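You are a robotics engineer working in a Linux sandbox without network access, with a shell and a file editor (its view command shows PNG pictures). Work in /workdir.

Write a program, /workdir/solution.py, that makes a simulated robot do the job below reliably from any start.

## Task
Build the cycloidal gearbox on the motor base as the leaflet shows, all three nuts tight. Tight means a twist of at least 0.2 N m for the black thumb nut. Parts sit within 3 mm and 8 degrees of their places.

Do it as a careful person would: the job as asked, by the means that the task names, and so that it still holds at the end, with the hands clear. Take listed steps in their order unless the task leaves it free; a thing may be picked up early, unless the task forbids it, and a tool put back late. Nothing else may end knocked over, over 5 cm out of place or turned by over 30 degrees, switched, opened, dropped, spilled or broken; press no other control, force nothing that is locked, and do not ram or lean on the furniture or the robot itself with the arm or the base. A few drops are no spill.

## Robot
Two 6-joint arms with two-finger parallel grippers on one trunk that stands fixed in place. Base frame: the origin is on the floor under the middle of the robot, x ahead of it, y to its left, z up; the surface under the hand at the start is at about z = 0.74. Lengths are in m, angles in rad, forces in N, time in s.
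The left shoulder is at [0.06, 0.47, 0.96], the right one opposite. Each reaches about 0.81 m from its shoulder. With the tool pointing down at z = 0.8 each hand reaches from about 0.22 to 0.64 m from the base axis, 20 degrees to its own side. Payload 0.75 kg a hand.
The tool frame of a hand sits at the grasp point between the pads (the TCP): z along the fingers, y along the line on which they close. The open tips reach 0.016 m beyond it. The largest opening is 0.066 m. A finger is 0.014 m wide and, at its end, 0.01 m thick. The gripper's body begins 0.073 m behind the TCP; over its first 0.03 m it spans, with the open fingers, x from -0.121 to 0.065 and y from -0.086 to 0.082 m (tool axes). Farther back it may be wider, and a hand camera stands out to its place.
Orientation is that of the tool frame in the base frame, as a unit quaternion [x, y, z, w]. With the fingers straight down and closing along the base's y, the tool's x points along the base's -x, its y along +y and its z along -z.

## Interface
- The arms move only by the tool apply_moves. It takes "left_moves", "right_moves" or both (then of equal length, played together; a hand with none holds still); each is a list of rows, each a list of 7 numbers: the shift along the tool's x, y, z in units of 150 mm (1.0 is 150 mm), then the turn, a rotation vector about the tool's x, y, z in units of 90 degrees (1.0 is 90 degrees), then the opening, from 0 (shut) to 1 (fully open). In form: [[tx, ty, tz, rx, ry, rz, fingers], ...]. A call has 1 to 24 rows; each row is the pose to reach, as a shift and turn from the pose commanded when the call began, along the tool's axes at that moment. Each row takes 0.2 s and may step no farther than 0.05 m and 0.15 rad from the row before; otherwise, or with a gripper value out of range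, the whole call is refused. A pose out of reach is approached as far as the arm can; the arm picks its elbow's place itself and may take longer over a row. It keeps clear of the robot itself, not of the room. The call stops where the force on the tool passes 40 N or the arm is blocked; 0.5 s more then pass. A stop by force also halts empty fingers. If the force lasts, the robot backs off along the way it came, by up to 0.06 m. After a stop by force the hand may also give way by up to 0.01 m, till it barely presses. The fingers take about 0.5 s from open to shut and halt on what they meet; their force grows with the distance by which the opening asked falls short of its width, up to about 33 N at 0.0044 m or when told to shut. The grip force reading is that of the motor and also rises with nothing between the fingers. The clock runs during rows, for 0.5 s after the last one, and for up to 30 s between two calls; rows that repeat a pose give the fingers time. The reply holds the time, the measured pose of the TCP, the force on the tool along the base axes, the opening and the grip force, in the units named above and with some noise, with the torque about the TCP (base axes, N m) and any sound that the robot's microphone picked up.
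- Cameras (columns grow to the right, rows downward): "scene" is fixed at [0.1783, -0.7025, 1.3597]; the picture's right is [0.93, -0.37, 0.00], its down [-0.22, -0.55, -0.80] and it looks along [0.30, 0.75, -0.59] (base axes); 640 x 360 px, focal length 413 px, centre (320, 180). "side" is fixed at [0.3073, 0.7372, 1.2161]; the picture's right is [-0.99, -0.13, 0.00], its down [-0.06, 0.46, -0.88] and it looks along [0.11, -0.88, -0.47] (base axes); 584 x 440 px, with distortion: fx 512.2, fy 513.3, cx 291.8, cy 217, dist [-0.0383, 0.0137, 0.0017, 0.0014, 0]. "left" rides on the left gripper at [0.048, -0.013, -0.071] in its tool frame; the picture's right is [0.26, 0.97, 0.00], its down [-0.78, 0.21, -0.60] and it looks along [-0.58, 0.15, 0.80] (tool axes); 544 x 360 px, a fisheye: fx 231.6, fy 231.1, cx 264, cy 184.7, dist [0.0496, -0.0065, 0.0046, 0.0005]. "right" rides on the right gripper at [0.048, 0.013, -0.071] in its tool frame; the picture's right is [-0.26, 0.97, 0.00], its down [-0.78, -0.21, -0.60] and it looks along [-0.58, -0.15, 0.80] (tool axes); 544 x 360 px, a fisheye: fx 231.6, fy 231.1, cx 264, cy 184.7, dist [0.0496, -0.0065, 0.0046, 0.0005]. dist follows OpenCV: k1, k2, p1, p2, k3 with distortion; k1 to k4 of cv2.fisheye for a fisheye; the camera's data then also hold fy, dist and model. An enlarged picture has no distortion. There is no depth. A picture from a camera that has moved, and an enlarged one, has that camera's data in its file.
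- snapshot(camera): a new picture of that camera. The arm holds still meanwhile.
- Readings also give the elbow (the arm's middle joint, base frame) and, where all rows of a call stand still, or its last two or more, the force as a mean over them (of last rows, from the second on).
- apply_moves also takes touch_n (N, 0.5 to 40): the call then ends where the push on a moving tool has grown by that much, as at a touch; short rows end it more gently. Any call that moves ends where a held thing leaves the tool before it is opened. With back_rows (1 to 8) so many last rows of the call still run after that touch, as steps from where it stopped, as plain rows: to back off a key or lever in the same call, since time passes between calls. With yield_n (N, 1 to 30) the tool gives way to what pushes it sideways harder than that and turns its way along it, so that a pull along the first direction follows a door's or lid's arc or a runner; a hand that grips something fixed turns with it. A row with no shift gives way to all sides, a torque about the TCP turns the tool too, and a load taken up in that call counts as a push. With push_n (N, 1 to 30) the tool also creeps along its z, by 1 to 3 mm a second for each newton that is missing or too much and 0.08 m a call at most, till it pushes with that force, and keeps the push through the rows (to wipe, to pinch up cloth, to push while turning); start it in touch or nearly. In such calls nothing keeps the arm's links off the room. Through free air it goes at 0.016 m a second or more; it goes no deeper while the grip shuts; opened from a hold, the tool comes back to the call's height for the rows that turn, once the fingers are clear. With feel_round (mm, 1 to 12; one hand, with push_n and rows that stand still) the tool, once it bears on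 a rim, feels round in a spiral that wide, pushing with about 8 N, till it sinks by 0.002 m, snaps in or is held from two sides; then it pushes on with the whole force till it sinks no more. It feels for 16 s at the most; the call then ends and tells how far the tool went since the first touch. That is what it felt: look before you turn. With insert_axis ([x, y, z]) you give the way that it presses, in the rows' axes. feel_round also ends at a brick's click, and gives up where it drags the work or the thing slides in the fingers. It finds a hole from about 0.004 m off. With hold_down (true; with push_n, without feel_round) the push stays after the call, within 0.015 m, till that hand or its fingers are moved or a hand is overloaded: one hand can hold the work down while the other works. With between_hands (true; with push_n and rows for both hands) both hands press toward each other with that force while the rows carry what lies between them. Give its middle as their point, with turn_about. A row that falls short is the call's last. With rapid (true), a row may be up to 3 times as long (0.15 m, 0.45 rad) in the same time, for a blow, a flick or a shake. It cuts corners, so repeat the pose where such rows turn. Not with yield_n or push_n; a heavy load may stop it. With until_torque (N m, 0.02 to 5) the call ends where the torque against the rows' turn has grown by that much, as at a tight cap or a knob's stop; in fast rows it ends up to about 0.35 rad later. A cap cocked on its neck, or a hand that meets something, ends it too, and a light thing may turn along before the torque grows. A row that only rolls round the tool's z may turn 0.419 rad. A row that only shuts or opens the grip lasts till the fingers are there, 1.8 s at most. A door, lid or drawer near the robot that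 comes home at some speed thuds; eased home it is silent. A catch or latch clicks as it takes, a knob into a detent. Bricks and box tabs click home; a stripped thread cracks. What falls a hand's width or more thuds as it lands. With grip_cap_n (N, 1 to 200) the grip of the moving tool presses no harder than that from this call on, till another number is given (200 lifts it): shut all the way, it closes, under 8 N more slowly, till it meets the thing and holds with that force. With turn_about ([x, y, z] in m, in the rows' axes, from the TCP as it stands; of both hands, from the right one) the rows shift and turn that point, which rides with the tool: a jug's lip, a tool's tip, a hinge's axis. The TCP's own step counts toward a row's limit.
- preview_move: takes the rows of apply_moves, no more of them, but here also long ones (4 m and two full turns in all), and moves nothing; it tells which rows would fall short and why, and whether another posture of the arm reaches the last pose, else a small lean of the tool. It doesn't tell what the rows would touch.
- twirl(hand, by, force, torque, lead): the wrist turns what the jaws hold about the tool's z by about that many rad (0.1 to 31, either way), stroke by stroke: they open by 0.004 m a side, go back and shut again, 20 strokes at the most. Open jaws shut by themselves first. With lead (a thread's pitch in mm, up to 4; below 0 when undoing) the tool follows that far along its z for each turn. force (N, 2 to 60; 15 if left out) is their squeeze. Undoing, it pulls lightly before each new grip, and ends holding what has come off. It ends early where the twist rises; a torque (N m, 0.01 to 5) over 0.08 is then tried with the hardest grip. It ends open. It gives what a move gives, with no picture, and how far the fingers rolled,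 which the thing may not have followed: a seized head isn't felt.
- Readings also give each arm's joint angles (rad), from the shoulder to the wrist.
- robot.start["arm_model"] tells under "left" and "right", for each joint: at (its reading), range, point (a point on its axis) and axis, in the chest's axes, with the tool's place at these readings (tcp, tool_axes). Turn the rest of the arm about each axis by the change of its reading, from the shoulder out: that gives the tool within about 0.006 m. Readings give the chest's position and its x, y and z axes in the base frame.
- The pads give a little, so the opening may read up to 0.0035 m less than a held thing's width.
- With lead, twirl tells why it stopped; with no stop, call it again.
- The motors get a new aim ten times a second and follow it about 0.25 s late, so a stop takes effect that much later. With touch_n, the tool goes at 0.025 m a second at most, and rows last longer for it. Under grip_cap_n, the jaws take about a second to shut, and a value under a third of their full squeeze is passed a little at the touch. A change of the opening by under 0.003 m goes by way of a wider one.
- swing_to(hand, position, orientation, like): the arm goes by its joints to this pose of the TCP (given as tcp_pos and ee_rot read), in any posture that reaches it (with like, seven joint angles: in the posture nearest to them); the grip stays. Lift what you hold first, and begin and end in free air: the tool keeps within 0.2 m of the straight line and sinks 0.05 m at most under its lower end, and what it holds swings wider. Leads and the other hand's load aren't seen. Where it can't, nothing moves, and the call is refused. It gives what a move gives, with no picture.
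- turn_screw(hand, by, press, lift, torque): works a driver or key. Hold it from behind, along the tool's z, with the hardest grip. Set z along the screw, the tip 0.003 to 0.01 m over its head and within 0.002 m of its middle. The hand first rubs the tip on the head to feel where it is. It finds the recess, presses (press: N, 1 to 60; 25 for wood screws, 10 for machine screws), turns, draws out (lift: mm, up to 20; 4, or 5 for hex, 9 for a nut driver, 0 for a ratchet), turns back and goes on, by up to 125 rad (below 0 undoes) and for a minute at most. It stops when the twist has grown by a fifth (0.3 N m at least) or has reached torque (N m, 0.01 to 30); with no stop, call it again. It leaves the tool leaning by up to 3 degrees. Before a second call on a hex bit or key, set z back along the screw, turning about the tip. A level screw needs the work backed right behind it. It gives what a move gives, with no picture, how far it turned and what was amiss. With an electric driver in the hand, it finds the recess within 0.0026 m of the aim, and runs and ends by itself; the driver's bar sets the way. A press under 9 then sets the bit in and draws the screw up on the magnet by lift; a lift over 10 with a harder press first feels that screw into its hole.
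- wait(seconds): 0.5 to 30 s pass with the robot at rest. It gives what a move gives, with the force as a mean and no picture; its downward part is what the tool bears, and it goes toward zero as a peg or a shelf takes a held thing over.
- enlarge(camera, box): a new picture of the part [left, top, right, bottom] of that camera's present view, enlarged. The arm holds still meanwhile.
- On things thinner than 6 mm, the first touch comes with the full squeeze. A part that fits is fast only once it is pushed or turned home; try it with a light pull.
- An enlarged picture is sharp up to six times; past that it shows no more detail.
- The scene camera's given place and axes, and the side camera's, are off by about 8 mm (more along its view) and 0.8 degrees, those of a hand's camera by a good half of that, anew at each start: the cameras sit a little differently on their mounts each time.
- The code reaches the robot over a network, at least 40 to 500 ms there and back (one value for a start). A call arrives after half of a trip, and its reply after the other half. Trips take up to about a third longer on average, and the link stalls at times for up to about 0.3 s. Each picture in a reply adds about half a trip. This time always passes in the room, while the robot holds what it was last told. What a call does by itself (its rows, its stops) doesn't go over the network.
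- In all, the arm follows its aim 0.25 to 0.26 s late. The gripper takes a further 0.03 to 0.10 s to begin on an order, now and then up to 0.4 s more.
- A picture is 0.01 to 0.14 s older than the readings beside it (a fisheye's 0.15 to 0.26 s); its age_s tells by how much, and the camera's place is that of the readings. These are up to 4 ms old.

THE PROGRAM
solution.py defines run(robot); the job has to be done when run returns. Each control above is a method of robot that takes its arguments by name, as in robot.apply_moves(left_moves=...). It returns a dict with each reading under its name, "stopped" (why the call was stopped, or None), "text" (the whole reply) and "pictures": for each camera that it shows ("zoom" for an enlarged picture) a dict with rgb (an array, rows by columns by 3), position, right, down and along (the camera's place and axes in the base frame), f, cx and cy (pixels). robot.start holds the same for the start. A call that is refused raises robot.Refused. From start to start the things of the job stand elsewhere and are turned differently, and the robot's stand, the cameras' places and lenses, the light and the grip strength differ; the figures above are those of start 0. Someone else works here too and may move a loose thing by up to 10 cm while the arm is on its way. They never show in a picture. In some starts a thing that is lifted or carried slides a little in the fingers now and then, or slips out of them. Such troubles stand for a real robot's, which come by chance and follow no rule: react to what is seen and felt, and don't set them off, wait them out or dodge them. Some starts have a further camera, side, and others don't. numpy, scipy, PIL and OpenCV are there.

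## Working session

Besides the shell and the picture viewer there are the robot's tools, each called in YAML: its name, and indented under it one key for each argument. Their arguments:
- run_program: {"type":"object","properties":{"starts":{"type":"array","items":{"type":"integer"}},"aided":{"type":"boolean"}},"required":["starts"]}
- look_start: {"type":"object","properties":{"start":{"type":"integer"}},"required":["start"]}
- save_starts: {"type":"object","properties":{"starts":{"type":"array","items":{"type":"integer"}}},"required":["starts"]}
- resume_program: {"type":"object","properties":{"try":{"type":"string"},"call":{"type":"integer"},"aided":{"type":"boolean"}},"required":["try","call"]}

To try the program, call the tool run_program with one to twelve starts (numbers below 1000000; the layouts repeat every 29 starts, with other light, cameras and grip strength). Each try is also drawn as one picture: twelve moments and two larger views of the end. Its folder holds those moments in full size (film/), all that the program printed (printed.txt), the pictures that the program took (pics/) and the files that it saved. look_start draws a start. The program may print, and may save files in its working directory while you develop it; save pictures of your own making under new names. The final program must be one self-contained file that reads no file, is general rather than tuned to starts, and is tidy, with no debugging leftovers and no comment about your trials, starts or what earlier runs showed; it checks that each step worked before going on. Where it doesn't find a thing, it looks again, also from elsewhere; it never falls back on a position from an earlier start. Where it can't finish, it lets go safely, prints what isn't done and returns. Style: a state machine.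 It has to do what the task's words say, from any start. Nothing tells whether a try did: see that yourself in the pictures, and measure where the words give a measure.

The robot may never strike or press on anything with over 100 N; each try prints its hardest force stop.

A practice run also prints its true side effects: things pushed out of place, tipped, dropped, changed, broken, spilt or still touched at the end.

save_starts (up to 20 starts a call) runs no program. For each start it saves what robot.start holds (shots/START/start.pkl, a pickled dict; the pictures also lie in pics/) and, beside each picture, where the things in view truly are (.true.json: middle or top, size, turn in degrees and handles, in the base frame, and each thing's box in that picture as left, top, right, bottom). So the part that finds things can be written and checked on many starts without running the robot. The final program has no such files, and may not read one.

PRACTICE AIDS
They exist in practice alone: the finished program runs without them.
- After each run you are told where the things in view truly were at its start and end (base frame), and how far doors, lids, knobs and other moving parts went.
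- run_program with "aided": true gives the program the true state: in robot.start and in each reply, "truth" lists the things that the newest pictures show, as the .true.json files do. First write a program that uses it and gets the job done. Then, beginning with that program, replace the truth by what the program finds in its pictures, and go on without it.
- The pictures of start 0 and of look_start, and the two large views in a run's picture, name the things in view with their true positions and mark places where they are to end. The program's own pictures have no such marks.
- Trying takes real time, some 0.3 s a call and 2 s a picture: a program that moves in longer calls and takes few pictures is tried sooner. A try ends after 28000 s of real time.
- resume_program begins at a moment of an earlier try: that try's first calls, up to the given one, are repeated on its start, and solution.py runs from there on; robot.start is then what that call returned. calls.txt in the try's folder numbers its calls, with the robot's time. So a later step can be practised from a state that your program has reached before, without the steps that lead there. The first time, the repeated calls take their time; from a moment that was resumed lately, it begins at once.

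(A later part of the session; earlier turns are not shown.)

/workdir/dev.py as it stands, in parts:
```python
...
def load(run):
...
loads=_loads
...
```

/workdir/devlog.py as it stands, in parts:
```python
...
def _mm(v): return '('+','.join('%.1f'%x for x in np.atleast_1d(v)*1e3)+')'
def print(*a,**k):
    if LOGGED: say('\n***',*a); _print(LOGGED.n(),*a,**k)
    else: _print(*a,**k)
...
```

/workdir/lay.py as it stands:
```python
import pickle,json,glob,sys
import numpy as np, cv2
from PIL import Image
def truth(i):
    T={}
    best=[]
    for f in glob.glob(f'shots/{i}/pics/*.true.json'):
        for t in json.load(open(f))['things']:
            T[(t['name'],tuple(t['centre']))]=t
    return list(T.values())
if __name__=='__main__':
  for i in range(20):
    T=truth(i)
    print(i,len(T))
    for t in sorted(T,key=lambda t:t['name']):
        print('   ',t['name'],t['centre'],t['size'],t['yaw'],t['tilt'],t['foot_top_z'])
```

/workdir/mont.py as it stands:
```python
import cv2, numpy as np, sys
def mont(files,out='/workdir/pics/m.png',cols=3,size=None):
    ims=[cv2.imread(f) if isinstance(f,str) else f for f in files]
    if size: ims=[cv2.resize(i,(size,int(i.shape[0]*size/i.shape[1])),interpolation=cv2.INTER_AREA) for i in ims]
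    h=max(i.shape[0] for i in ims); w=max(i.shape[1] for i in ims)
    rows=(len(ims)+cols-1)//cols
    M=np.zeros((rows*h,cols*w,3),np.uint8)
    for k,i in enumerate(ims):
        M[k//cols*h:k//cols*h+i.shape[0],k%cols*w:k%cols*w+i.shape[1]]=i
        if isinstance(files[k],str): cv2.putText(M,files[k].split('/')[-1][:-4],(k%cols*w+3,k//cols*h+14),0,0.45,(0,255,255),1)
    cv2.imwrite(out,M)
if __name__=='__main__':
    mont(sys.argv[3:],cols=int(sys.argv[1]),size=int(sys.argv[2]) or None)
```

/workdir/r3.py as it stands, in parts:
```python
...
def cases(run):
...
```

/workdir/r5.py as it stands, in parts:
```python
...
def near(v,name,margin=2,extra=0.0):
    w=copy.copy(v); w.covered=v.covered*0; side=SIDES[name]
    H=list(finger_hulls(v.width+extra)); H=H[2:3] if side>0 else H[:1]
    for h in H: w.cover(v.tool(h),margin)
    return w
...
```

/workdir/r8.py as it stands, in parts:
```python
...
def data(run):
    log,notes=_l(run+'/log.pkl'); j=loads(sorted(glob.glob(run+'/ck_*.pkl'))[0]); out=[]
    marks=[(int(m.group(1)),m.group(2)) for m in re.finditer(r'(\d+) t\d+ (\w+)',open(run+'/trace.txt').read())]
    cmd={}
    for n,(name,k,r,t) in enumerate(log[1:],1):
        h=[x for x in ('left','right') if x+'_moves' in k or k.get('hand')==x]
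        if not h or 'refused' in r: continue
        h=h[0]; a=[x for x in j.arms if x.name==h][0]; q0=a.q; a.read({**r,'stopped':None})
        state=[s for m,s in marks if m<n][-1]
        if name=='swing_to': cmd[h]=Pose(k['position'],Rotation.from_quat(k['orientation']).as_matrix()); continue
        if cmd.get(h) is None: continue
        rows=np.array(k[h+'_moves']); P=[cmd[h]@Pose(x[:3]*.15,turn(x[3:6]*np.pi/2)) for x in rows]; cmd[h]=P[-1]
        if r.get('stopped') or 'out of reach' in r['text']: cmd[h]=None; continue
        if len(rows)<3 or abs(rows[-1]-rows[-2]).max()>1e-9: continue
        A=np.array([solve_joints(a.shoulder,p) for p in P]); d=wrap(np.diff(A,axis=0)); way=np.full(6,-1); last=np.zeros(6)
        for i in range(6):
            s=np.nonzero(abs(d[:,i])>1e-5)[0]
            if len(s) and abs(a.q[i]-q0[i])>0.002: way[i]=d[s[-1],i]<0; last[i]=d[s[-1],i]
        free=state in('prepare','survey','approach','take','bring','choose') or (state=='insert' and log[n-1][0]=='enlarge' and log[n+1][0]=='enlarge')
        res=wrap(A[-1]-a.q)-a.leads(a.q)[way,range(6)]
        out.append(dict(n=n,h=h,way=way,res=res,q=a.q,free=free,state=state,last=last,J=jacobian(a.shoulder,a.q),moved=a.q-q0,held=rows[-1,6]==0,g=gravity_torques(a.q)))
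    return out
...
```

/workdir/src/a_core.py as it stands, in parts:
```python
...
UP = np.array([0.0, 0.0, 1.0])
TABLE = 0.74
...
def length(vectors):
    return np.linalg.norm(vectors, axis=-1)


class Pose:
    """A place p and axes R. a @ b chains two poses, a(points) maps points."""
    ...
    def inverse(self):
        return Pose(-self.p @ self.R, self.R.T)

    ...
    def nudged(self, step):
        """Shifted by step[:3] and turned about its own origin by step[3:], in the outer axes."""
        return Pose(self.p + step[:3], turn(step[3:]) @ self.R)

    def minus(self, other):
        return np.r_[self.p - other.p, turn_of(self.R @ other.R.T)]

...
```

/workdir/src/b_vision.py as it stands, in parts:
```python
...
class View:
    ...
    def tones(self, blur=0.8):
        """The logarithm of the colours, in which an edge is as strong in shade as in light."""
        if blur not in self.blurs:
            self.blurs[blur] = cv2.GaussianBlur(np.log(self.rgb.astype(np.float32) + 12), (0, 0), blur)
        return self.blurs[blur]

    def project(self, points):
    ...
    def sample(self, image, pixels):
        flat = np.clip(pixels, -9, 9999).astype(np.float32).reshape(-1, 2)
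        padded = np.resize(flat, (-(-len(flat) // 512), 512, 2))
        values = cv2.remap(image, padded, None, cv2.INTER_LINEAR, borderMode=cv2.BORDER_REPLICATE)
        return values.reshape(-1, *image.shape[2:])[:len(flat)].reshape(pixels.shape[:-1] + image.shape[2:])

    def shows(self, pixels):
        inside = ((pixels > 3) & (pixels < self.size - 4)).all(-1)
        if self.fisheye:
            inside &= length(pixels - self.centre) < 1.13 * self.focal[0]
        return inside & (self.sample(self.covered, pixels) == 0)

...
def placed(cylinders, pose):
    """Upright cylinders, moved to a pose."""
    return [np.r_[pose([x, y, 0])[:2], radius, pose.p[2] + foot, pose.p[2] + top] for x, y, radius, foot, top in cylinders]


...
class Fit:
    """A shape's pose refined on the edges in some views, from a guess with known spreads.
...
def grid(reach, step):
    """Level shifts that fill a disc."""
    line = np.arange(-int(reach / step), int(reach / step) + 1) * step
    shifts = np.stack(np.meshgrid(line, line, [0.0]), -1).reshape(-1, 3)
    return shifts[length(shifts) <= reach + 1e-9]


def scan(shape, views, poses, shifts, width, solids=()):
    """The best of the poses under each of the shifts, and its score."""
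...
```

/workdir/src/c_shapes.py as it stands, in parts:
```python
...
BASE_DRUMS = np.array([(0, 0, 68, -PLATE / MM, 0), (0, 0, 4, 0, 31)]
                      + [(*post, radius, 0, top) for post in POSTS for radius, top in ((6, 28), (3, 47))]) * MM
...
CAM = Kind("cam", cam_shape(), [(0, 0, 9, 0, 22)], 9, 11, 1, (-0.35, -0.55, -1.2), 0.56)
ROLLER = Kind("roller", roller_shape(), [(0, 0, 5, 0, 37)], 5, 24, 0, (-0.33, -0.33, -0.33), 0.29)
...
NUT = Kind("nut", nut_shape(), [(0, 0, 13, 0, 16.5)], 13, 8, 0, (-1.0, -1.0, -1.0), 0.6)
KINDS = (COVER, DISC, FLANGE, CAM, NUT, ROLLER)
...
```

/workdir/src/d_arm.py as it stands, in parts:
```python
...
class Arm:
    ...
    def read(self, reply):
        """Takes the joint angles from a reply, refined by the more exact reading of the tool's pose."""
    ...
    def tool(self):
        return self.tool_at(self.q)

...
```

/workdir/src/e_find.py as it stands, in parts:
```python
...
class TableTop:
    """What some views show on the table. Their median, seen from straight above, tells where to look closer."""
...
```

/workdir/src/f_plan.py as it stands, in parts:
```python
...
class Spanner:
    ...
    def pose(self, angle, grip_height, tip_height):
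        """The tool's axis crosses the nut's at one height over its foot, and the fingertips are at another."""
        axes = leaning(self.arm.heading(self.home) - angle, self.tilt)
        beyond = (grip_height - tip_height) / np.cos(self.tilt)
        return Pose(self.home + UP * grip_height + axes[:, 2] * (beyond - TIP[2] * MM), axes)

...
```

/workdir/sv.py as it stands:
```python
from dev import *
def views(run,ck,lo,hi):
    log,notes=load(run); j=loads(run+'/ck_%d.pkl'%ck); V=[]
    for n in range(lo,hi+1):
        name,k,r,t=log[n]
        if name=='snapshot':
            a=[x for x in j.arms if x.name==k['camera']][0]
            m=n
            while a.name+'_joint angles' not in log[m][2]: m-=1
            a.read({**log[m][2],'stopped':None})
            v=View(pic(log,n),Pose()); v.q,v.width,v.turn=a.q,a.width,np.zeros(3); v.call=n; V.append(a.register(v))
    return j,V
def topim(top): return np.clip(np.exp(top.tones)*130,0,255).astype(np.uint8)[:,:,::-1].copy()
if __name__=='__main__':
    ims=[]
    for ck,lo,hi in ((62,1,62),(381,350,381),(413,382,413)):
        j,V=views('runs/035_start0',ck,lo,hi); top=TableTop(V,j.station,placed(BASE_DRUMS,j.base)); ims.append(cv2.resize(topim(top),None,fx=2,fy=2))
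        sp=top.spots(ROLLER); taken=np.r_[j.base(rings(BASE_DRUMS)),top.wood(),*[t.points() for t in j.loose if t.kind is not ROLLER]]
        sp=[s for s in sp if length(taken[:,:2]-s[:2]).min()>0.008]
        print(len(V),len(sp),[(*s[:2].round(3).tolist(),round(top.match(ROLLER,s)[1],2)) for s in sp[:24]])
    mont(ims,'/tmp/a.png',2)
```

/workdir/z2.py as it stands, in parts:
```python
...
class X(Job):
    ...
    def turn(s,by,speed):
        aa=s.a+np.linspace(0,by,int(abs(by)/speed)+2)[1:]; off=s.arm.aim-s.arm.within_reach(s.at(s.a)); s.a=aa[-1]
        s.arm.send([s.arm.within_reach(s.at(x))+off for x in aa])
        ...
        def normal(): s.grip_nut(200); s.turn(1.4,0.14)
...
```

View /tmp/a.png

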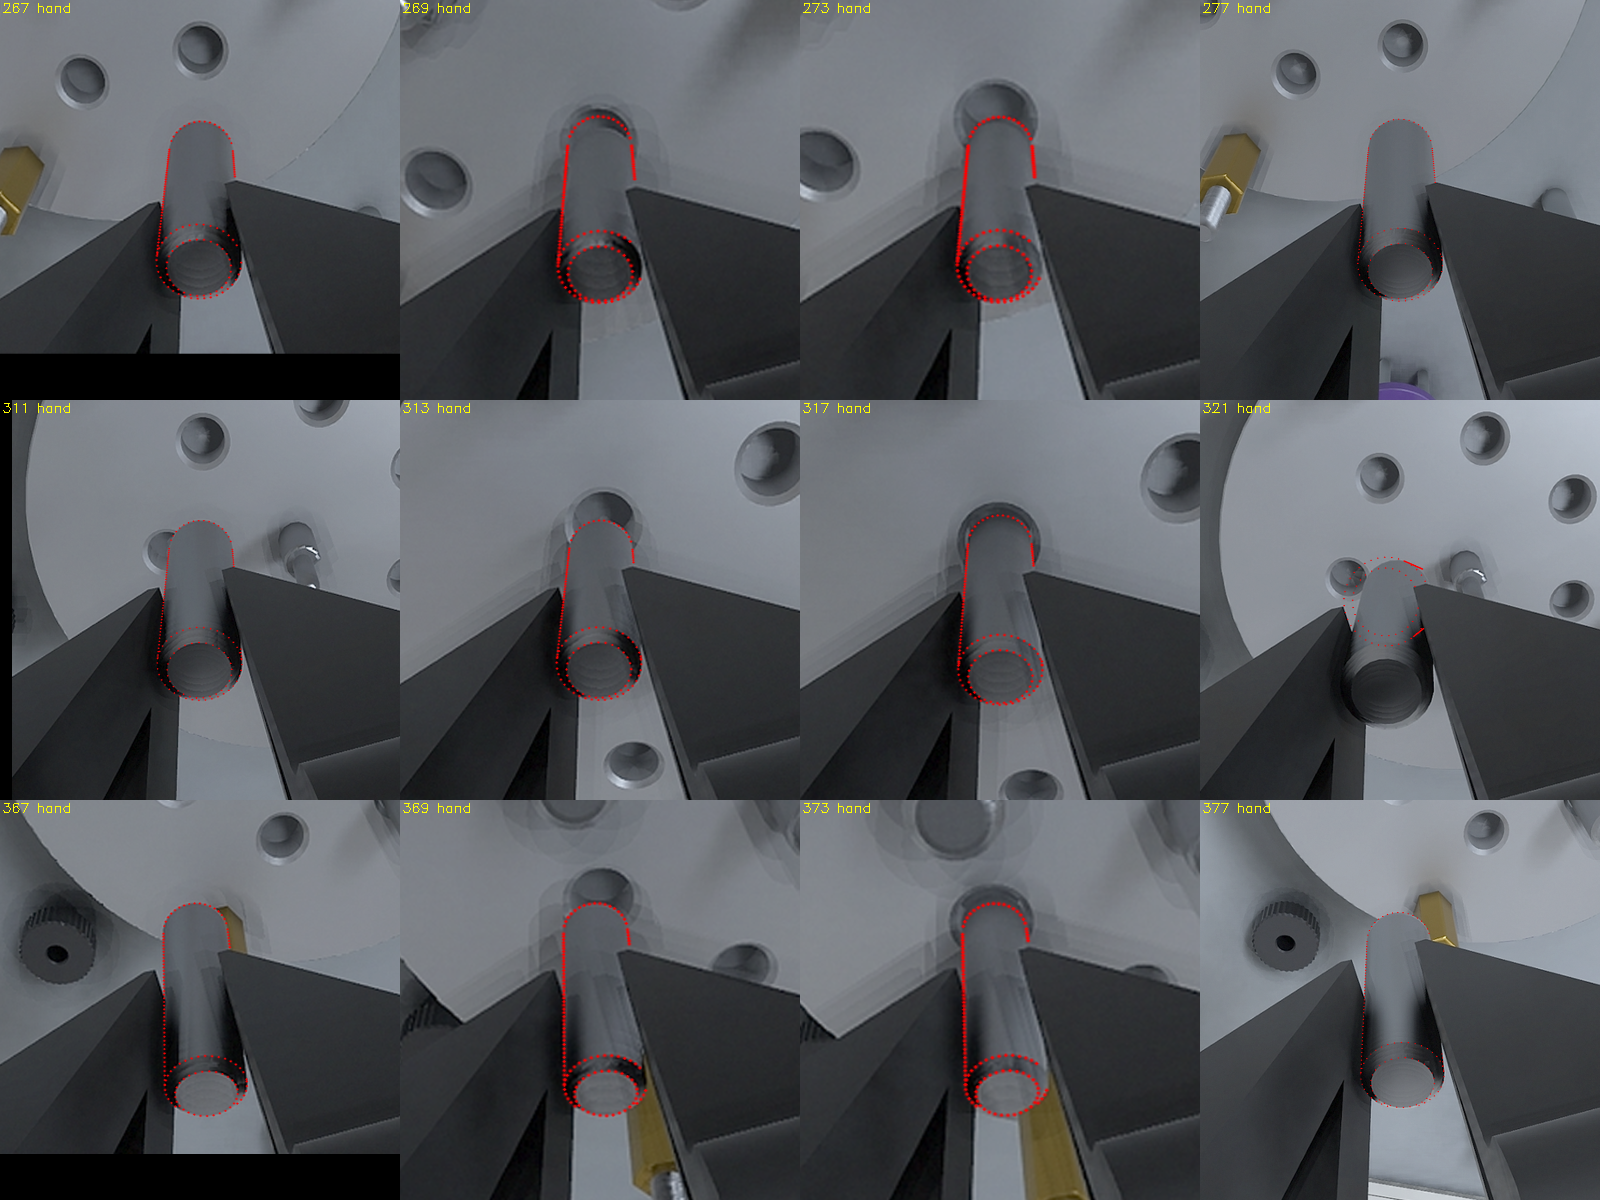

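```bash
cd /workdir; cat > s1.py <<'E'
from r5 import *
from dev import _mm
import multiprocessing as mp
def fit_gripped2(view, kind, tool, held, solids):
    axis = held.R[:, 2] * [1, 0, 1] / length(held.R[::2, 2])
    guess = tool @ Pose(held.p * [1, 0, 1], turn(np.cross(held.R[:, 2], axis)) @ held.R)
    axes = tool.R @ np.array([np.cross([0, 1, 0], axis), [0, 1, 0], axis]).T
    spread = np.array([0.002, 0.0004, 0.002, 0.01, 0.04, 0.05 if kind.symmetry else 0.001])
    prior = np.kron(np.eye(2), axes) @ np.diag(spread ** -2) @ np.kron(np.eye(2), axes).T
    pivot = Pose(UP * kind.grip_height)
    slides = grid(0.008, 0.001)[:, [0, 2, 1]] * [0.6, 0, 1] @ axes.T
    moved = [scan(kind.shape, [view], [(guess @ pivot).nudged(np.r_[0, 0, 0, axes[:, 1] * angle]) @ pivot.inverse()],
                  slides, 0.0005, solids) for angle in np.arange(-9, 10) * 0.06]
    poses = [guess] + [pose for pose, _ in sorted(moved, key=lambda found: -found[1])[:4]]
    fits = [Fit(kind.shape, [view], pose, prior, (1, 0.6, 0.3, 0.15), solids) for pose in poses]
    return max(fits, key=lambda fit: fit.score - 0.2 * length(fit.pose.minus(guess)[3:]) - 4 * length(fit.pose.p - guess.p))
def work(s):
    run='runs/'+s; log,_=load(run); out=[]; rng=np.random.default_rng(0)
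    for seq in cases(run):
        k=seq[0].kind; name=log[seq[0].call][1]['camera']
        if len(seq)<2: continue
        W=[near(v,name) if k in (ROLLER,CAM,NUT) else v for v in seq[:2]]
        ref=seq[1].tool.inverse()@fit_gripped2(W[1],k,seq[1].tool,seq[1].held,seq[1].solids).pose
        for v,w in zip(seq,W):
            for t in range(3):
                pv=Pose(UP*k.grip_height); d=np.r_[rng.normal()*.0015,0,rng.normal()*.003,0,rng.normal()*.15,0]*(t>0)
                h=(ref@pv).nudged(d)@pv.inverse(); row=[s,v.call,k.name,t]
                for f,vv in ((fit_gripped,v),(fit_gripped,w),(fit_gripped2,w)):
                    t0=time.time(); F=f(vv,k,v.tool,h,v.solids); e=(v.tool.inverse()@F.pose).minus(ref); row+=[length(np.cross(e[:3],ref.R[:,2])),abs(e[4]),F.score,time.time()-t0]
                out.append(row)
    return out
if __name__=='__main__':
    R=sum(mp.Pool(2).map(work,'038_start1 038_start4 038_start6 038_start8'.split()),[]); pickle.dump(R,open('/tmp/R1.pkl','wb'))
    for k in KINDS:
        for t in (0,1):
            X=np.array([r[4:] for r in R if r[2]==k.name and (r[3]>0)==t])
            print(k.name,t,len(X),*['| bad %d med %.2f sc %.2f t %.2f'%((X[:,i]>0.001).sum(),np.median(X[:,i])*1e3,np.median(X[:,i+2]),X[:,i+3].mean()) for i in (0,4,8)])
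    for r in R:
        if r[12]>0.001: print(r[:4],_mm(r[12:14]),round(r[14],2))
E
OMP_NUM_THREADS=1 python3 s1.py
```

```text
cover 0 8 | bad 0 med 0.04 sc 0.66 t 0.52 | bad 0 med 0.04 sc 0.66 t 0.50 | bad 0 med 0.04 sc 0.66 t 0.50
cover 1 16 | bad 0 med 0.02 sc 0.66 t 0.49 | bad 0 med 0.02 sc 0.66 t 0.50 | bad 0 med 0.02 sc 0.66 t 0.49
disc 0 8 | bad 0 med 0.03 sc 0.84 t 0.55 | bad 0 med 0.03 sc 0.84 t 0.51 | bad 0 med 0.03 sc 0.85 t 0.46
disc 1 16 | bad 1 med 0.03 sc 0.84 t 0.50 | bad 1 med 0.03 sc 0.84 t 0.48 | bad 0 med 0.03 sc 0.85 t 0.43
flange 0 10 | bad 0 med 0.03 sc 0.80 t 0.55 | bad 0 med 0.03 sc 0.80 t 0.52 | bad 0 med 0.05 sc 0.81 t 0.49
flange 1 20 | bad 0 med 0.07 sc 0.80 t 0.51 | bad 0 med 0.07 sc 0.80 t 0.52 | bad 0 med 0.05 sc 0.80 t 0.49
cam 0 16 | bad 2 med 0.09 sc 0.90 t 0.42 | bad 2 med 0.04 sc 0.89 t 0.48 | bad 0 med 0.03 sc 0.89 t 0.44
cam 1 32 | bad 2 med 0.08 sc 0.90 t 0.42 | bad 3 med 0.06 sc 0.89 t 0.45 | bad 1 med 0.04 sc 0.89 t 0.43
nut 0 26 | bad 0 med 0.11 sc 0.85 t 0.40 | bad 0 med 0.04 sc 0.85 t 0.41 | bad 0 med 0.05 sc 0.85 t 0.38
nut 1 52 | bad 6 med 0.17 sc 0.85 t 0.38 | bad 5 med 0.13 sc 0.84 t 0.40 | bad 4 med 0.09 sc 0.84 t 0.37
roller 0 62 | bad 1 med 0.14 sc 0.89 t 0.27 | bad 0 med 0.08 sc 0.87 t 0.34 | bad 0 med 0.07 sc 0.87 t 0.33
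roller 1 124 | bad 26 med 0.40 sc 0.88 t 0.23 | bad 19 med 0.17 sc 0.86 t 0.34 | bad 5 med 0.14 sc 0.87 t 0.31
['038_start1', 203, 'cam', 1] (1.2,42.5) 0.66
['038_start1', 673, 'nut', 1] (5.3,497.4) 0.76
['038_start1', 673, 'nut', 2] (1.3,95.2) 0.79
['038_start1', 943, 'nut', 1] (4.8,459.9) 0.71
['038_start4', 217, 'roller', 1] (2.3,94.8) 0.62
['038_start4', 217, 'roller', 2] (1.3,54.2) 0.66
['038_start4', 332, 'roller', 2] (2.1,83.8) 0.84
['038_start4', 589, 'nut', 1] (5.5,514.6) 0.74
['038_start8', 182, 'roller', 1] (4.1,231.5) 0.7
['038_start8', 182, 'roller', 2] (4.2,234.1) 0.68
```

```bash
cd /workdir; cat > s2.py <<'E'
from dev import *
import re
for run in sorted(glob.glob('runs/03[5-8]_*')):
    log,notes=loads(run+'/log.pkl'); marks=[(int(m.group(1)),m.group(2)) for m in re.finditer(r'(\d+) t\d+ (\w+)',open(run+'/trace.txt').read())]
    for n,(name,k,r,t) in enumerate(log[1:],1):
        for l in r.get('text','').split('\n'):
            if 'out of reach' in l:
                h=l.split()[0]; st=[s for m,s in marks if m<n]
                print(run[5:],n,st[-1] if st else '',len(k.get(h+'_moves',[])),l[55:200],r[h+'_joint angles'],r[h+'_tcp_pos'])
print(log[0][2]['arm_model']['left']['range'])
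E
python3 s2.py | cut -c1-290
```

```text
035_start0 458 survey 1 n: row 1 (row 1: the arm is stretched; short by 0.006 m and 0.0 rad) [0.679, 0.902, 0.0, 0.312, 0.014, 1.915, 1.058] [0.491, 0.1185, 1.0041]
035_start0 614 approach 12 n: row 10 (row 10: the arm would meet the robot's body; short by 0.017 m and 0.0 rad) [1.281, 0.508, 0.0, 1.566, -0.019, 1.018, -0.209] [0.1978, 0.0192, 0.85]
035_start0 617 approach 11 n: row 10 (row 10: the arm would meet the robot's body; short by 0.006 m and 0.0 rad) [1.281, 0.553, 0.0, 1.587, -0.028, 0.946, -0.208] [0.1988, 0.0187, 0.823]
035_start0 620 give_up 8 n: row 1 (row 1: the arm would meet the robot's body; short by 0.013 m and 0.0 rad) [1.281, 0.555, 0.0, 1.59, -0.028, 0.946, -0.208] [0.1985, 0.0198, 0.8219]
035_start2 278 recover 8 n: row 8 (row 8: the arm is stretched; short by 0.008 m and 0.0 rad) [0.546, 1.068, 0.0, 0.291, 0.03, 1.316, -0.047] [0.6338, 0.1148, 0.9374]
035_start2 884 recover 6 n: row 6 (row 6: the arm is stretched; short by 0.015 m and 0.0 rad) [0.766, 1.068, 0.0, 0.26, 0.021, 1.508, 2.236] [0.5204, 0.0213, 0.9347]
036_start19 29 prepare 1 an: row 1 (row 1: the arm is stretched; short by 0.007 m and 0.0 rad) [0.206, 0.909, 0.0, 0.251, 0.021, 1.951, -1.211] [0.6019, -0.353, 1.0167]
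036_start3 27 prepare 1 an: row 1 (row 1: the arm is stretched; short by 0.009 m and 0.0 rad) [0.553, 0.89, 0.0, 0.293, 0.056, 1.958, 0.913] [0.5212, -0.1734, 1.0161]
037_start19 29 prepare 1 an: row 1 (row 1: the arm is stretched; short by 0.008 m and 0.0 rad) [0.206, 0.895, 0.0, 0.281, 0.023, 1.937, -1.215] [0.6014, -0.3524, 1.017]
037_start19 434 inspect 6 an: row 6 (row 6: the arm is stretched; short by 0.012 m and 0.0 rad) [0.85, 1.052, 0.0, 0.229, -0.017, 1.649, 0.257] [0.4713, -0.0065, 0.9466]
037_start3 27 prepare 1 an: row 1 (row 1: the arm is stretched; short by 0.009 m and 0.0 rad) [0.55, 0.902, 0.0, 0.264, 0.063, 1.972, 0.911] [0.5219, -0.1736, 1.0177]
038_start1 75 set_down 7 n: row 2 (row 2: the arm would meet the robot's body; short by 0.009 m and 0.0 rad) [1.461, 0.937, 0.0, 1.087, -0.958, 1.019, 1.792] [0.2636, -0.1093, 0.8246]
038_start1 76 set_down 19 n: row 17 (row 17: the arm would meet the robot's body; short by 0.004 m and 0.0 rad) [1.461, 0.941, 0.0, 1.079, -0.953, 1.019, 1.789] [0.2633, -0.1104, 0.8239]
038_start1 128 survey 1 n: row 1 (row 1: the arm is stretched; short by 0.005 m and 0.0 rad) [0.75, 0.878, 0.0, 0.328, 0.22, 1.862, -1.4] [0.4425, 0.0561, 1.0179]
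038_start1 184 survey 1 n: row 1 (row 1: the arm is stretched; short by 0.006 m and 0.0 rad) [0.977, 0.915, 0.0, 0.239, 0.051, 2.0, 1.044] [0.3575, 0.0125, 1.0175]
038_start1 207 set_down 12 n: row 2 (row 2: the arm would meet the robot's body; short by 0.008 m and 0.052 rad) [1.47, 0.939, 0.0, 1.089, -1.009, 1.044, 1.819] [0.2661, -0.1078, 0.8296]
038_start1 208 set_down 20 n: row 5 (row 5: joint 2 at its end (1 is at the shoulder); short by 0.019 m and 0.122 rad) [1.286, 1.213, 0.0, 0.279, -0.384, 1.515, 1.225] [0.3082, -0.1106, 0.8495]
038_start1 211 set_down 12 n: row 3 (row 3: joint 2 at its end (1 is at the shoulder); short by 0.005 m and 0.052 rad) [1.33, 1.183, 0.0, 0.291, -0.482, 1.58, 1.241] [0.2965, -0.1041, 0.8699]
038_start1 212 choose 18 n: row 1 (row 1: joint 2 at its end (1 is at the shoulder); short by 0.039 m and 0.07 rad) [1.323, 1.185, 0.0, 0.288, -0.48, 1.581, 1.241] [0.3003, -0.1026, 0.8703]
038_start1 213 choose 17 n: row 14 (row 14: the arm would meet the robot's body; short by 0.026 m and 0.017 rad) [1.243, 0.183, 0.0, 2.323, -0.408, 0.599, 1.45] [0.201, 0.195, 0.8082]
038_start1 248 survey 1 n: row 1 (row 1: the arm is stretched; short by 0.004 m and 0.0 rad) [0.855, 0.88, 0.0, 0.29, -0.009, 1.937, 1.197] [0.4233, 0.0543, 1.0233]
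038_start1 428 survey 1 n: row 1 (row 1: the arm is stretched; short by 0.008 m and 0.0 rad) [0.653, 0.894, 0.0, 0.246, -0.063, 1.948, -0.73] [0.5071, 0.142, 1.0277]
038_start1 584 recover 11 an: row 11 (row 11: the arm is stretched; short by 0.016 m and 0.0 rad) [0.616, 1.075, 0.0, 0.267, -0.002, 1.3, -0.031] [0.6149, -0.0773, 0.9428]
038_start4 338 set_down 4 n: row 3 (row 3: the arm would meet the robot's body; short by 0.005 m and 0.0 rad) [1.269, 1.018, 0.0, 1.042, -0.51, 1.632, 2.494] [0.2892, 0.0609, 0.7779]
038_start8 55 prepare 1 n: row 1 (row 1: the arm is stretched; short by 0.004 m and 0.0 rad) [0.899, 0.927, 0.0, 0.262, 0.044, 2.075, 0.937] [0.384, 0.051, 1.0062]
[[-3.05433, 3.05433], [-1.81514, 1.22173], [0.0, 0.0], [0.03491, 3.10669], [-3.05433, 3.05433], [-1.8326, 2.19911], [-3.05433, 3.05433]]
```

```bash
cd /workdir; cat > s3.py <<'E'
from lay import *
import collections
P=collections.defaultdict(list)
for i in range(20):
    T=truth(i); b=[t for t in T if 'motor base' in t['name']]
    if not b: print('no base',i); continue
    b=np.array(b[0]['centre']); print(i,b[:2],end='; ')
    for t in T: P[t['name']].append((*(np.array(t['centre'])-b)[:2],t['centre'][0],i))
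print()
for k,v in P.items():
    v=np.array(v); print('%-28s %3d dx %.3f %.3f dy %.3f %.3f x %.3f %.3f'%(k,len(v),v[:,0].min(),v[:,0].max(),v[:,1].min(),v[:,1].max(),v[:,2].min(),v[:,2].max()), np.sort(v[:,1])[[0,1,-2,-1]].round(3) if len(v)>3 else '')
E
python3 s3.py
```

```text
0 [ 0.405 -0.02 ]; no base 1
2 [0.455 0.03 ]; 3 [ 0.455 -0.02 ]; 4 [0.455 0.03 ]; 5 [ 0.455 -0.07 ]; no base 6
7 [0.455 0.03 ]; 8 [ 0.455 -0.07 ]; 9 [ 0.455 -0.07 ]; 10 [0.455 0.03 ]; 11 [ 0.405 -0.02 ]; 12 [0.405 0.08 ]; 13 [ 0.455 -0.12 ]; 14 [0.455 0.03 ]; 15 [0.505 0.08 ]; 16 [ 0.455 -0.07 ]; no base 17
18 [ 0.455 -0.07 ]; no base 19

brass cam                     16 dx -0.182 0.185 dy -0.217 0.298 x 0.273 0.590 [-0.217 -0.104  0.237  0.298]
steel roller                 112 dx -0.188 0.223 dy -0.244 0.381 x 0.259 0.678 [-0.244 -0.176  0.347  0.381]
green lobed disc              16 dx -0.139 0.188 dy -0.098 0.306 x 0.316 0.672 [-0.098 -0.096  0.263  0.306]
purple output flange          16 dx -0.153 0.232 dy -0.135 0.305 x 0.302 0.687 [-0.135 -0.061  0.269  0.305]
clear cover                   16 dx -0.012 0.227 dy -0.259 -0.160 x 0.443 0.682 [-0.259 -0.256 -0.164 -0.16 ]
black thumb nut               48 dx -0.190 0.170 dy -0.312 0.118 x 0.232 0.675 [-0.312 -0.31   0.101  0.118]
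roller holder                 15 dx -0.140 -0.115 dy 0.185 0.190 x 0.290 0.390 [0.185 0.19  0.19  0.19 ]
motor base                    16 dx 0.000 0.000 dy 0.000 0.000 x 0.405 0.505 [0. 0. 0. 0.]
gripper finger                 1 dx 0.090 0.090 dy 0.389 0.389 x 0.545 0.545 
```

```bash
cd /workdir; cat > s4.py <<'E'
from sv import *
import re
ims=[]
for run in '038_start1 038_start4 038_start6 038_start8 036_start12 036_start19'.split():
    run='runs/'+run; ck=min(int(f.split('_')[-1][:-4]) for f in glob.glob(run+'/ck_*.pkl'))
    j,V=views(run,ck,1,ck); xs,ys=np.arange(-0.27,0.3,.002),np.arange(-0.5,0.55,.002)
    P=np.stack(np.meshgrid(j.station[0]+xs,j.station[1]+ys,TABLE+0.005,indexing='ij'),-1)[:,:,0]; L=[]
    for v in V:
        px=v.project(P); seen=v.shows(px)&(length(P-v.pose.p)<0.6); t=v.sample(v.tones(),px); L.append(np.ma.array(t-np.median(t[seen],0),mask=np.repeat(~seen,3)))
    im=np.clip(np.exp(np.ma.median(np.ma.array(L),0).filled(0))*130,0,255).astype(np.uint8)[:,:,::-1].copy()
    cv2.rectangle(im,(int((0.5-0.345)/.002),int((0.27-0.215)/.002)),(int((0.5+0.395)/.002),int((0.27+0.255)/.002)),(0,0,255))
    im=cv2.resize(im[::-1,::-1],None,fx=1.5,fy=1.5); cv2.putText(im,run,(2,12),0,.5,(0,255,255)); ims.append(im)
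mont(ims,'/tmp/a.png',2)
E
python3 s4.py; python3 - <<'E'
from lay import *
for i in range(20):
    T=truth(i); b=[t for t in T if 'motor base' in t['name']]
    if not b: continue
    b=np.array(b[0]['centre'])
    for t in T:
        d=np.array(t['centre'])-b
        if d[1]>0.3: print(i,t['name'],d.round(3))
E
```

```text
3 green lobed disc [ 0.022  0.306 -0.044]
4 steel roller [-0.07   0.335 -0.037]
4 steel roller [-0.101  0.344 -0.037]
9 steel roller [-0.15   0.327 -0.037]
9 steel roller [-0.105  0.312 -0.037]
10 steel roller [ 0.006  0.318 -0.037]
12 steel roller [-0.141  0.316 -0.037]
12 steel roller [-0.093  0.311 -0.037]
12 purple output flange [ 0.074  0.305 -0.027]
14 steel roller [ 0.037  0.329 -0.037]
14 steel roller [-0.055  0.381 -0.037]
14 gripper finger [ 0.09   0.389 -0.014]
15 steel roller [-0.006  0.347 -0.037]
```

View /tmp/a.png

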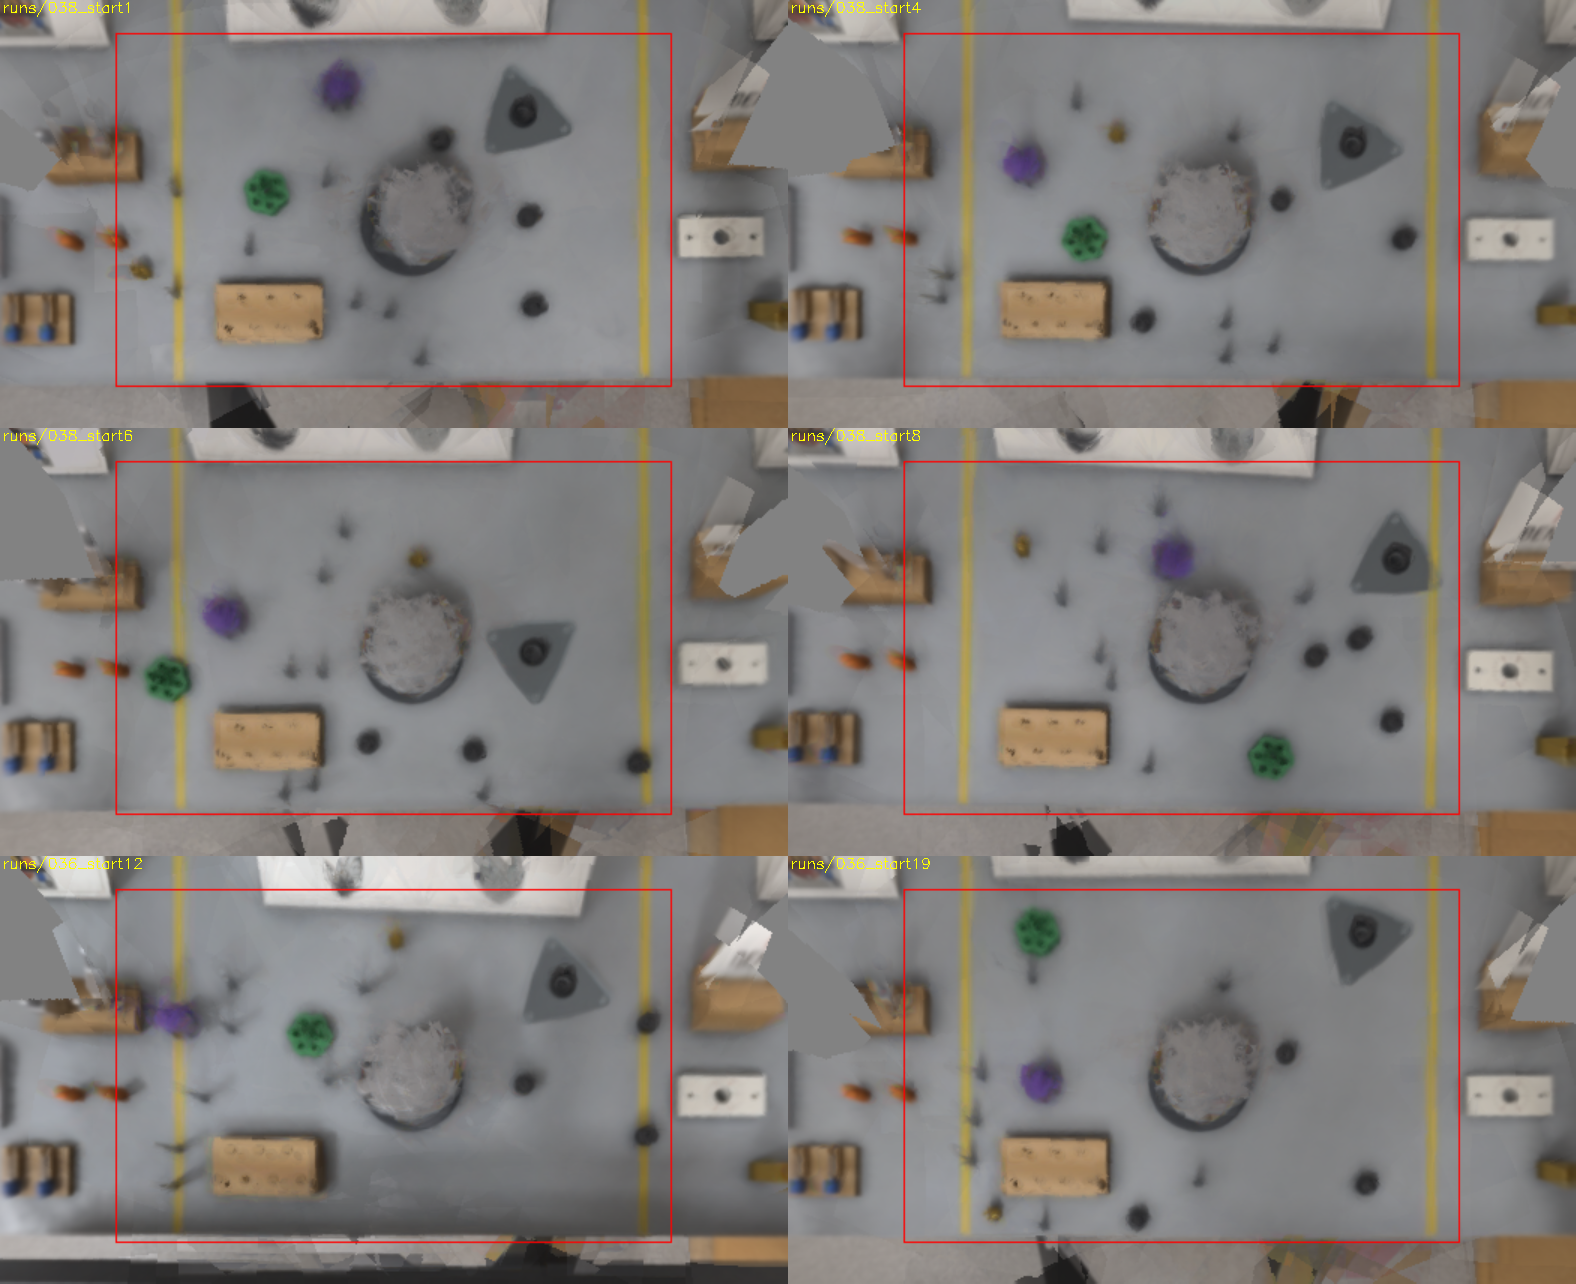

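```bash
cd /workdir; cat > s5.py <<'E'
from sv import *
import re,collections
for run in '038_start1 038_start4 038_start6 038_start8 036_start12 036_start19 036_start2 036_start3 035_start0'.split():
    run='runs/'+run; ck=min(int(f.split('_')[-1][:-4]) for f in glob.glob(run+'/ck_*.pkl'))
    j,V=views(run,ck,1,ck); top=TableTop(V,j.station,placed(BASE_DRUMS,j.base)); t=top.tones; d=top.places[...,:2]-j.station[:2]
    rg=t[...,0]-t[...,1]; m=length(d-[-0.02,0.39])<0.02; k=np.argmax(np.where(m,rg,-9)); cam=[x for x in j.loose if x.kind is CAM]
    red=(rg>0.35)&(t[...,1]>t[...,2]); 
    print(run[5:],'orange',t.reshape(-1,3)[k].round(2),'n',(red&m).sum(),'else',(red&~m).sum(),d[red&~m][::8].round(2).tolist()[:5],'cam max rg',[rg[length(top.places[...,:2]-c.pose.p[:2])<0.015].max().round(2) for c in cam])
S=collections.defaultdict(list)
for run in sorted(glob.glob('runs/03[5-8]_*')):
    log,notes=loads(run+'/log.pkl')
    for n in notes:
        if n.get('tag') in('look','seated'): S[n['tag'],n['items'][0][0].name].append(n['score'])
for k,v in sorted(S.items()): print(k,len(v),np.sort(v)[:14].round(2),np.median(v).round(2))
E
python3 s5.py
```

```text
038_start1 orange [ 0.11 -0.49 -1.24] n 67 else 5 [[-0.14, 0.14]] cam max rg [np.float32(0.33)]
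038_start4 orange [-0.16 -0.77 -1.49] n 84 else 35 [[-0.14, 0.25], [-0.13, 0.24], [-0.13, 0.21], [-0.1, 0.16], [-0.09, 0.23]] cam max rg [np.float32(0.26)]
038_start6 orange [-0.07 -0.67 -1.42] n 75 else 22 [[-0.14, 0.24], [-0.14, 0.21], [-0.1, 0.15]] cam max rg [np.float32(0.26)]
038_start8 orange [-0.13 -0.74 -1.43] n 69 else 32 [[-0.13, 0.14], [-0.13, 0.21], [-0.13, 0.22], [-0.1, 0.23]] cam max rg [np.float32(0.33)]
036_start12 orange [-0.18 -0.8  -1.53] n 63 else 48 [[-0.14, 0.25], [-0.13, 0.17], [-0.13, 0.14], [-0.13, 0.25], [-0.1, 0.16]] cam max rg []
036_start19 orange [-0.16 -0.76 -1.47] n 68 else 3 [[-0.14, 0.25]] cam max rg []
036_start2 orange [-0.06 -0.67 -1.43] n 79 else 35 [[-0.14, 0.14], [-0.13, 0.18], [-0.13, 0.18], [-0.1, 0.16], [-0.09, 0.16]] cam max rg []
036_start3 orange [-0.2  -0.8  -1.39] n 74 else 25 [[-0.14, 0.14], [-0.13, 0.21], [-0.1, 0.23], [-0.03, 0.37]] cam max rg []
035_start0 orange [-0.05 -0.65 -1.38] n 82 else 24 [[-0.14, 0.25], [-0.14, 0.25], [-0.1, 0.23]] cam max rg [np.float32(0.28)]
('look', 'cam') 25 [0.01 0.03 0.45 0.5  0.61 0.84 0.84 0.85 0.85 0.86 0.86 0.87 0.87 0.87] 0.87
('look', 'cover') 26 [0.62 0.63 0.64 0.65 0.65 0.65 0.65 0.66 0.66 0.66 0.67 0.67 0.71 0.71] 0.71
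('look', 'disc') 10 [0.83 0.85 0.85 0.86 0.86 0.87 0.87 0.88 0.88 0.89] 0.87
('look', 'flange') 15 [0.08 0.79 0.79 0.81 0.81 0.81 0.82 0.82 0.83 0.83 0.84 0.84 0.85 0.85] 0.82
('look', 'nut') 55 [0.09 0.79 0.81 0.81 0.82 0.82 0.82 0.82 0.82 0.82 0.83 0.83 0.83 0.83] 0.85
('look', 'roller') 106 [0.06 0.18 0.27 0.48 0.67 0.67 0.68 0.7  0.73 0.73 0.73 0.73 0.74 0.74] 0.81
('seated', 'cam') 5 [0.77 0.8  0.81 0.83 0.83] 0.81
('seated', 'cover') 13 [0.64 0.64 0.64 0.67 0.68 0.68 0.68 0.68 0.68 0.69 0.7  0.74 0.8 ] 0.68
('seated', 'disc') 5 [0.79 0.82 0.84 0.84 0.85] 0.84
('seated', 'flange') 5 [0.8  0.81 0.82 0.83 0.84] 0.82
('seated', 'nut') 289 [0.25 0.81 0.81 0.82 0.82 0.82 0.82 0.82 0.82 0.82 0.82 0.82 0.83 0.83] 0.86
('seated', 'roller') 40 [0.62 0.64 0.65 0.65 0.69 0.71 0.71 0.71 0.72 0.72 0.73 0.73 0.73 0.74] 0.76
```

```bash
cd /workdir; ls runs; cat z2.py | head -60; cat runs/037_start19/printed.txt | head -40 | cut -c1-250
```

```text
001_start0
003_start3
004_start0
005_start0
006_start0
007_start0
008_start0
008_start1
008_start13
008_start15
008_start2
008_start5
009_start0
009_start1
009_start3
009_start9
010_start0
010_start1
010_start3
011_start0
012_start0
013_start0
014_start0
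015_start0
016_start0
017_start0
018_start0
019_start0
020_start0
021_start0
022_start0
023_start0
024_start0
025_start0
026_start0
027_start0
028_start0
029_start0
030_start0
031_start10
031_start2
031_start4
031_start5
031_start6
031_start7
031_start8
031_start9
032_start0
033_start0
034_start0
035_start0
035_start2
036_start12
036_start19
036_start2
036_start3
037_start0
037_start19
037_start2
037_start3
038_start1
038_start4
038_start6
038_start8
039_start1
def steady(a):
    leads=a.LEAD+a.LEAD_BY_LOAD*gravity_torques(a.q); a.send([a.q+leads.mean(0)])
class X(Job):
    def yaw(s,shot=True):
        if shot: s.arm.photograph((s.base.p+UP*0.02,0.08))
        T=s.robot.last_truth; p=(s.base@s.seat.pose).p
        n=[t for t in T if 'nut' in t['name'] and length(np.array(t['centre'][:2])-p[:2])<0.025]; b=[t for t in T if 'motor' in t['name'] or 'cover' in t['name']]
        c=[t['yaw'] for t in b if 'cover' in t['name']]
        s.where=[(t['centre'][:2],t['yaw']) for t in b][:1]
        return n[0]['yaw']-c[0]
    def past(s): return (s.y0-s.yaw()+180)%360-180
    def at(s,a): return turned_about(s.tool,s.centre,-a)
    def start(s,a,dz=0,dx=0,tilt=0):
        arm=s.arm; arm.set_width(NUT_OPENING) if arm.opening==0 else 0
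        s.tool=Pose(s.centre+UP*dz,leaning(arm.heading(s.centre),s.tilt+tilt))@Pose([-dx,0,-NUT_DEPTH]); s.a=a
        arm.go((arm.tool.shifted(UP*0.004),0.05),(s.at(a).shifted(UP*0.004),0.1),(s.at(a),0.02)); steady(arm)
    def turn(s,by,speed):
        aa=s.a+np.linspace(0,by,int(abs(by)/speed)+2)[1:]; off=s.arm.aim-s.arm.within_reach(s.at(s.a)); s.a=aa[-1]
        s.arm.send([s.arm.within_reach(s.at(x))+off for x in aa])
    def loosen(s):
        for _ in range(6):
            p=s.past()
            if p<-8: break
            s.start(0.7); s.grip_nut(200)
            for k in range(3):
                s.turn(-0.45,0.05 if p>5 else 0.14); p=s.past(); say('L',p)
                if p<-8: break
        if p<-14: s.start(0); s.grip_nut(200); s.turn(np.radians(-12-p),0.14)
        say('from',s.past(),s.where,'\n')
    def screw(s):
        say('\nSCREW',s.robot.n()); s.robot.checkpoint(s)
        tool=s.approach_nut(); arm=s.arm; s.y0=s.yaw(); s.centre=(s.seen@Pose([*s.seat.pose.p[:2],NUT_HOME+NUT_HEAD])).p; s.tilt=np.arccos(-tool.R[2,2])
        s.start(0,0.002)
        for stroke in range(7):
            arm.roll(-5.2*(1 if stroke else 0.5)); say(_mm(arm.tool.p-s.tool.p)); s.grip_nut(14); arm.roll(5.2); arm.twist(); arm.set_width(NUT_OPENING)
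        arm.roll(-2.6); arm.lift(0.02); s.nut_height=s.measure(s.nut_pose())[1]; s.centre=(s.seen@Pose([*s.seat.pose.p[:2],NUT_HOME+NUT_HEAD])).p
        p=s.past(); p=p-360 if p>40 else p; say('\nafter long',p,_mm(s.nut_height),'t',int(_time.time()-s.robot.t0))
        while p<-16:
            by=min(1.6,np.radians(-14-p)); s.start(-by/2); s.grip_nut(200); s.turn(by,0.14); p=s.past(); p=p-360 if p>40 else p
        say('\nF',s.robot.log[-2][2][arm.name+'_gripper_force'],'RAMP'); s.start(-0.5); s.grip_nut(200)
        for k in range(22): s.turn(0.035,0.14); say('%.3f'%arm.q[5],'%.2f'%arm.torque[2],s.past(),'|')
        s.robot.checkpoint(s); say('\n'); s.loosen()
        def test(name,f,**k):
            t0=_time.time(); s.start(-0.7,**k); f(); say('\nTEST',name,k,'T%.2f'%arm.torque[2],'past',s.past(),'real %.0f'%(_time.time()-t0)); open('trace.txt','w').write(''.join(_LINES))
        def normal(): s.grip_nut(200); s.turn(1.4,0.14)
        def quick(): s.grip_nut(200); arm.roll(1.6)
        def snap():
            arm.set_width(0.05); arm.roll(-1.2); arm.play([np.r_[0,0,0,0,0,0.4*(k+1)] for k in range(6)],[0.75]+[0]*5,grip_cap_n=200); arm.aim=arm.aim+np.eye(6)[5]*2.4
        def slow(): s.grip_nut(200); s.turn(1.4,0.02)
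        tests=[('normal',normal,{}),('quick',quick,{}),('deep',normal,dict(dz=-0.002)),('high',normal,dict(dz=0.005)),('back',normal,dict(dx=-0.0035)),('front',normal,dict(dx=0.008)),('tilt',normal,dict(tilt=0.35)),('snap',snap,{})]
        for name,f,k in tests:
            try: test(name,f,**k)
            except Trouble as e: say('TROUBLE',name,e); s.back_off(); s.approach_nut()
            arm.set_width(NUT_OPENING); arm.lift(0.02); s.measure(s.nut_pose()); s.centre=(s.seen@Pose([*s.seat.pose.p[:2],NUT_HOME+NUT_HEAD])).p; s.loosen()
        test('slow',slow); test('slow',slow); say(s.where)
        arm.set_width(NUT_OPENING); arm.lift(0.03)
    def recover(s):
        if s.setbacks>1 or s.nut_height: return None
        return Job.recover(s)
def main(r):
92 Setback: the nut is not where it was seen
524 calls 524 real 1587 s
```

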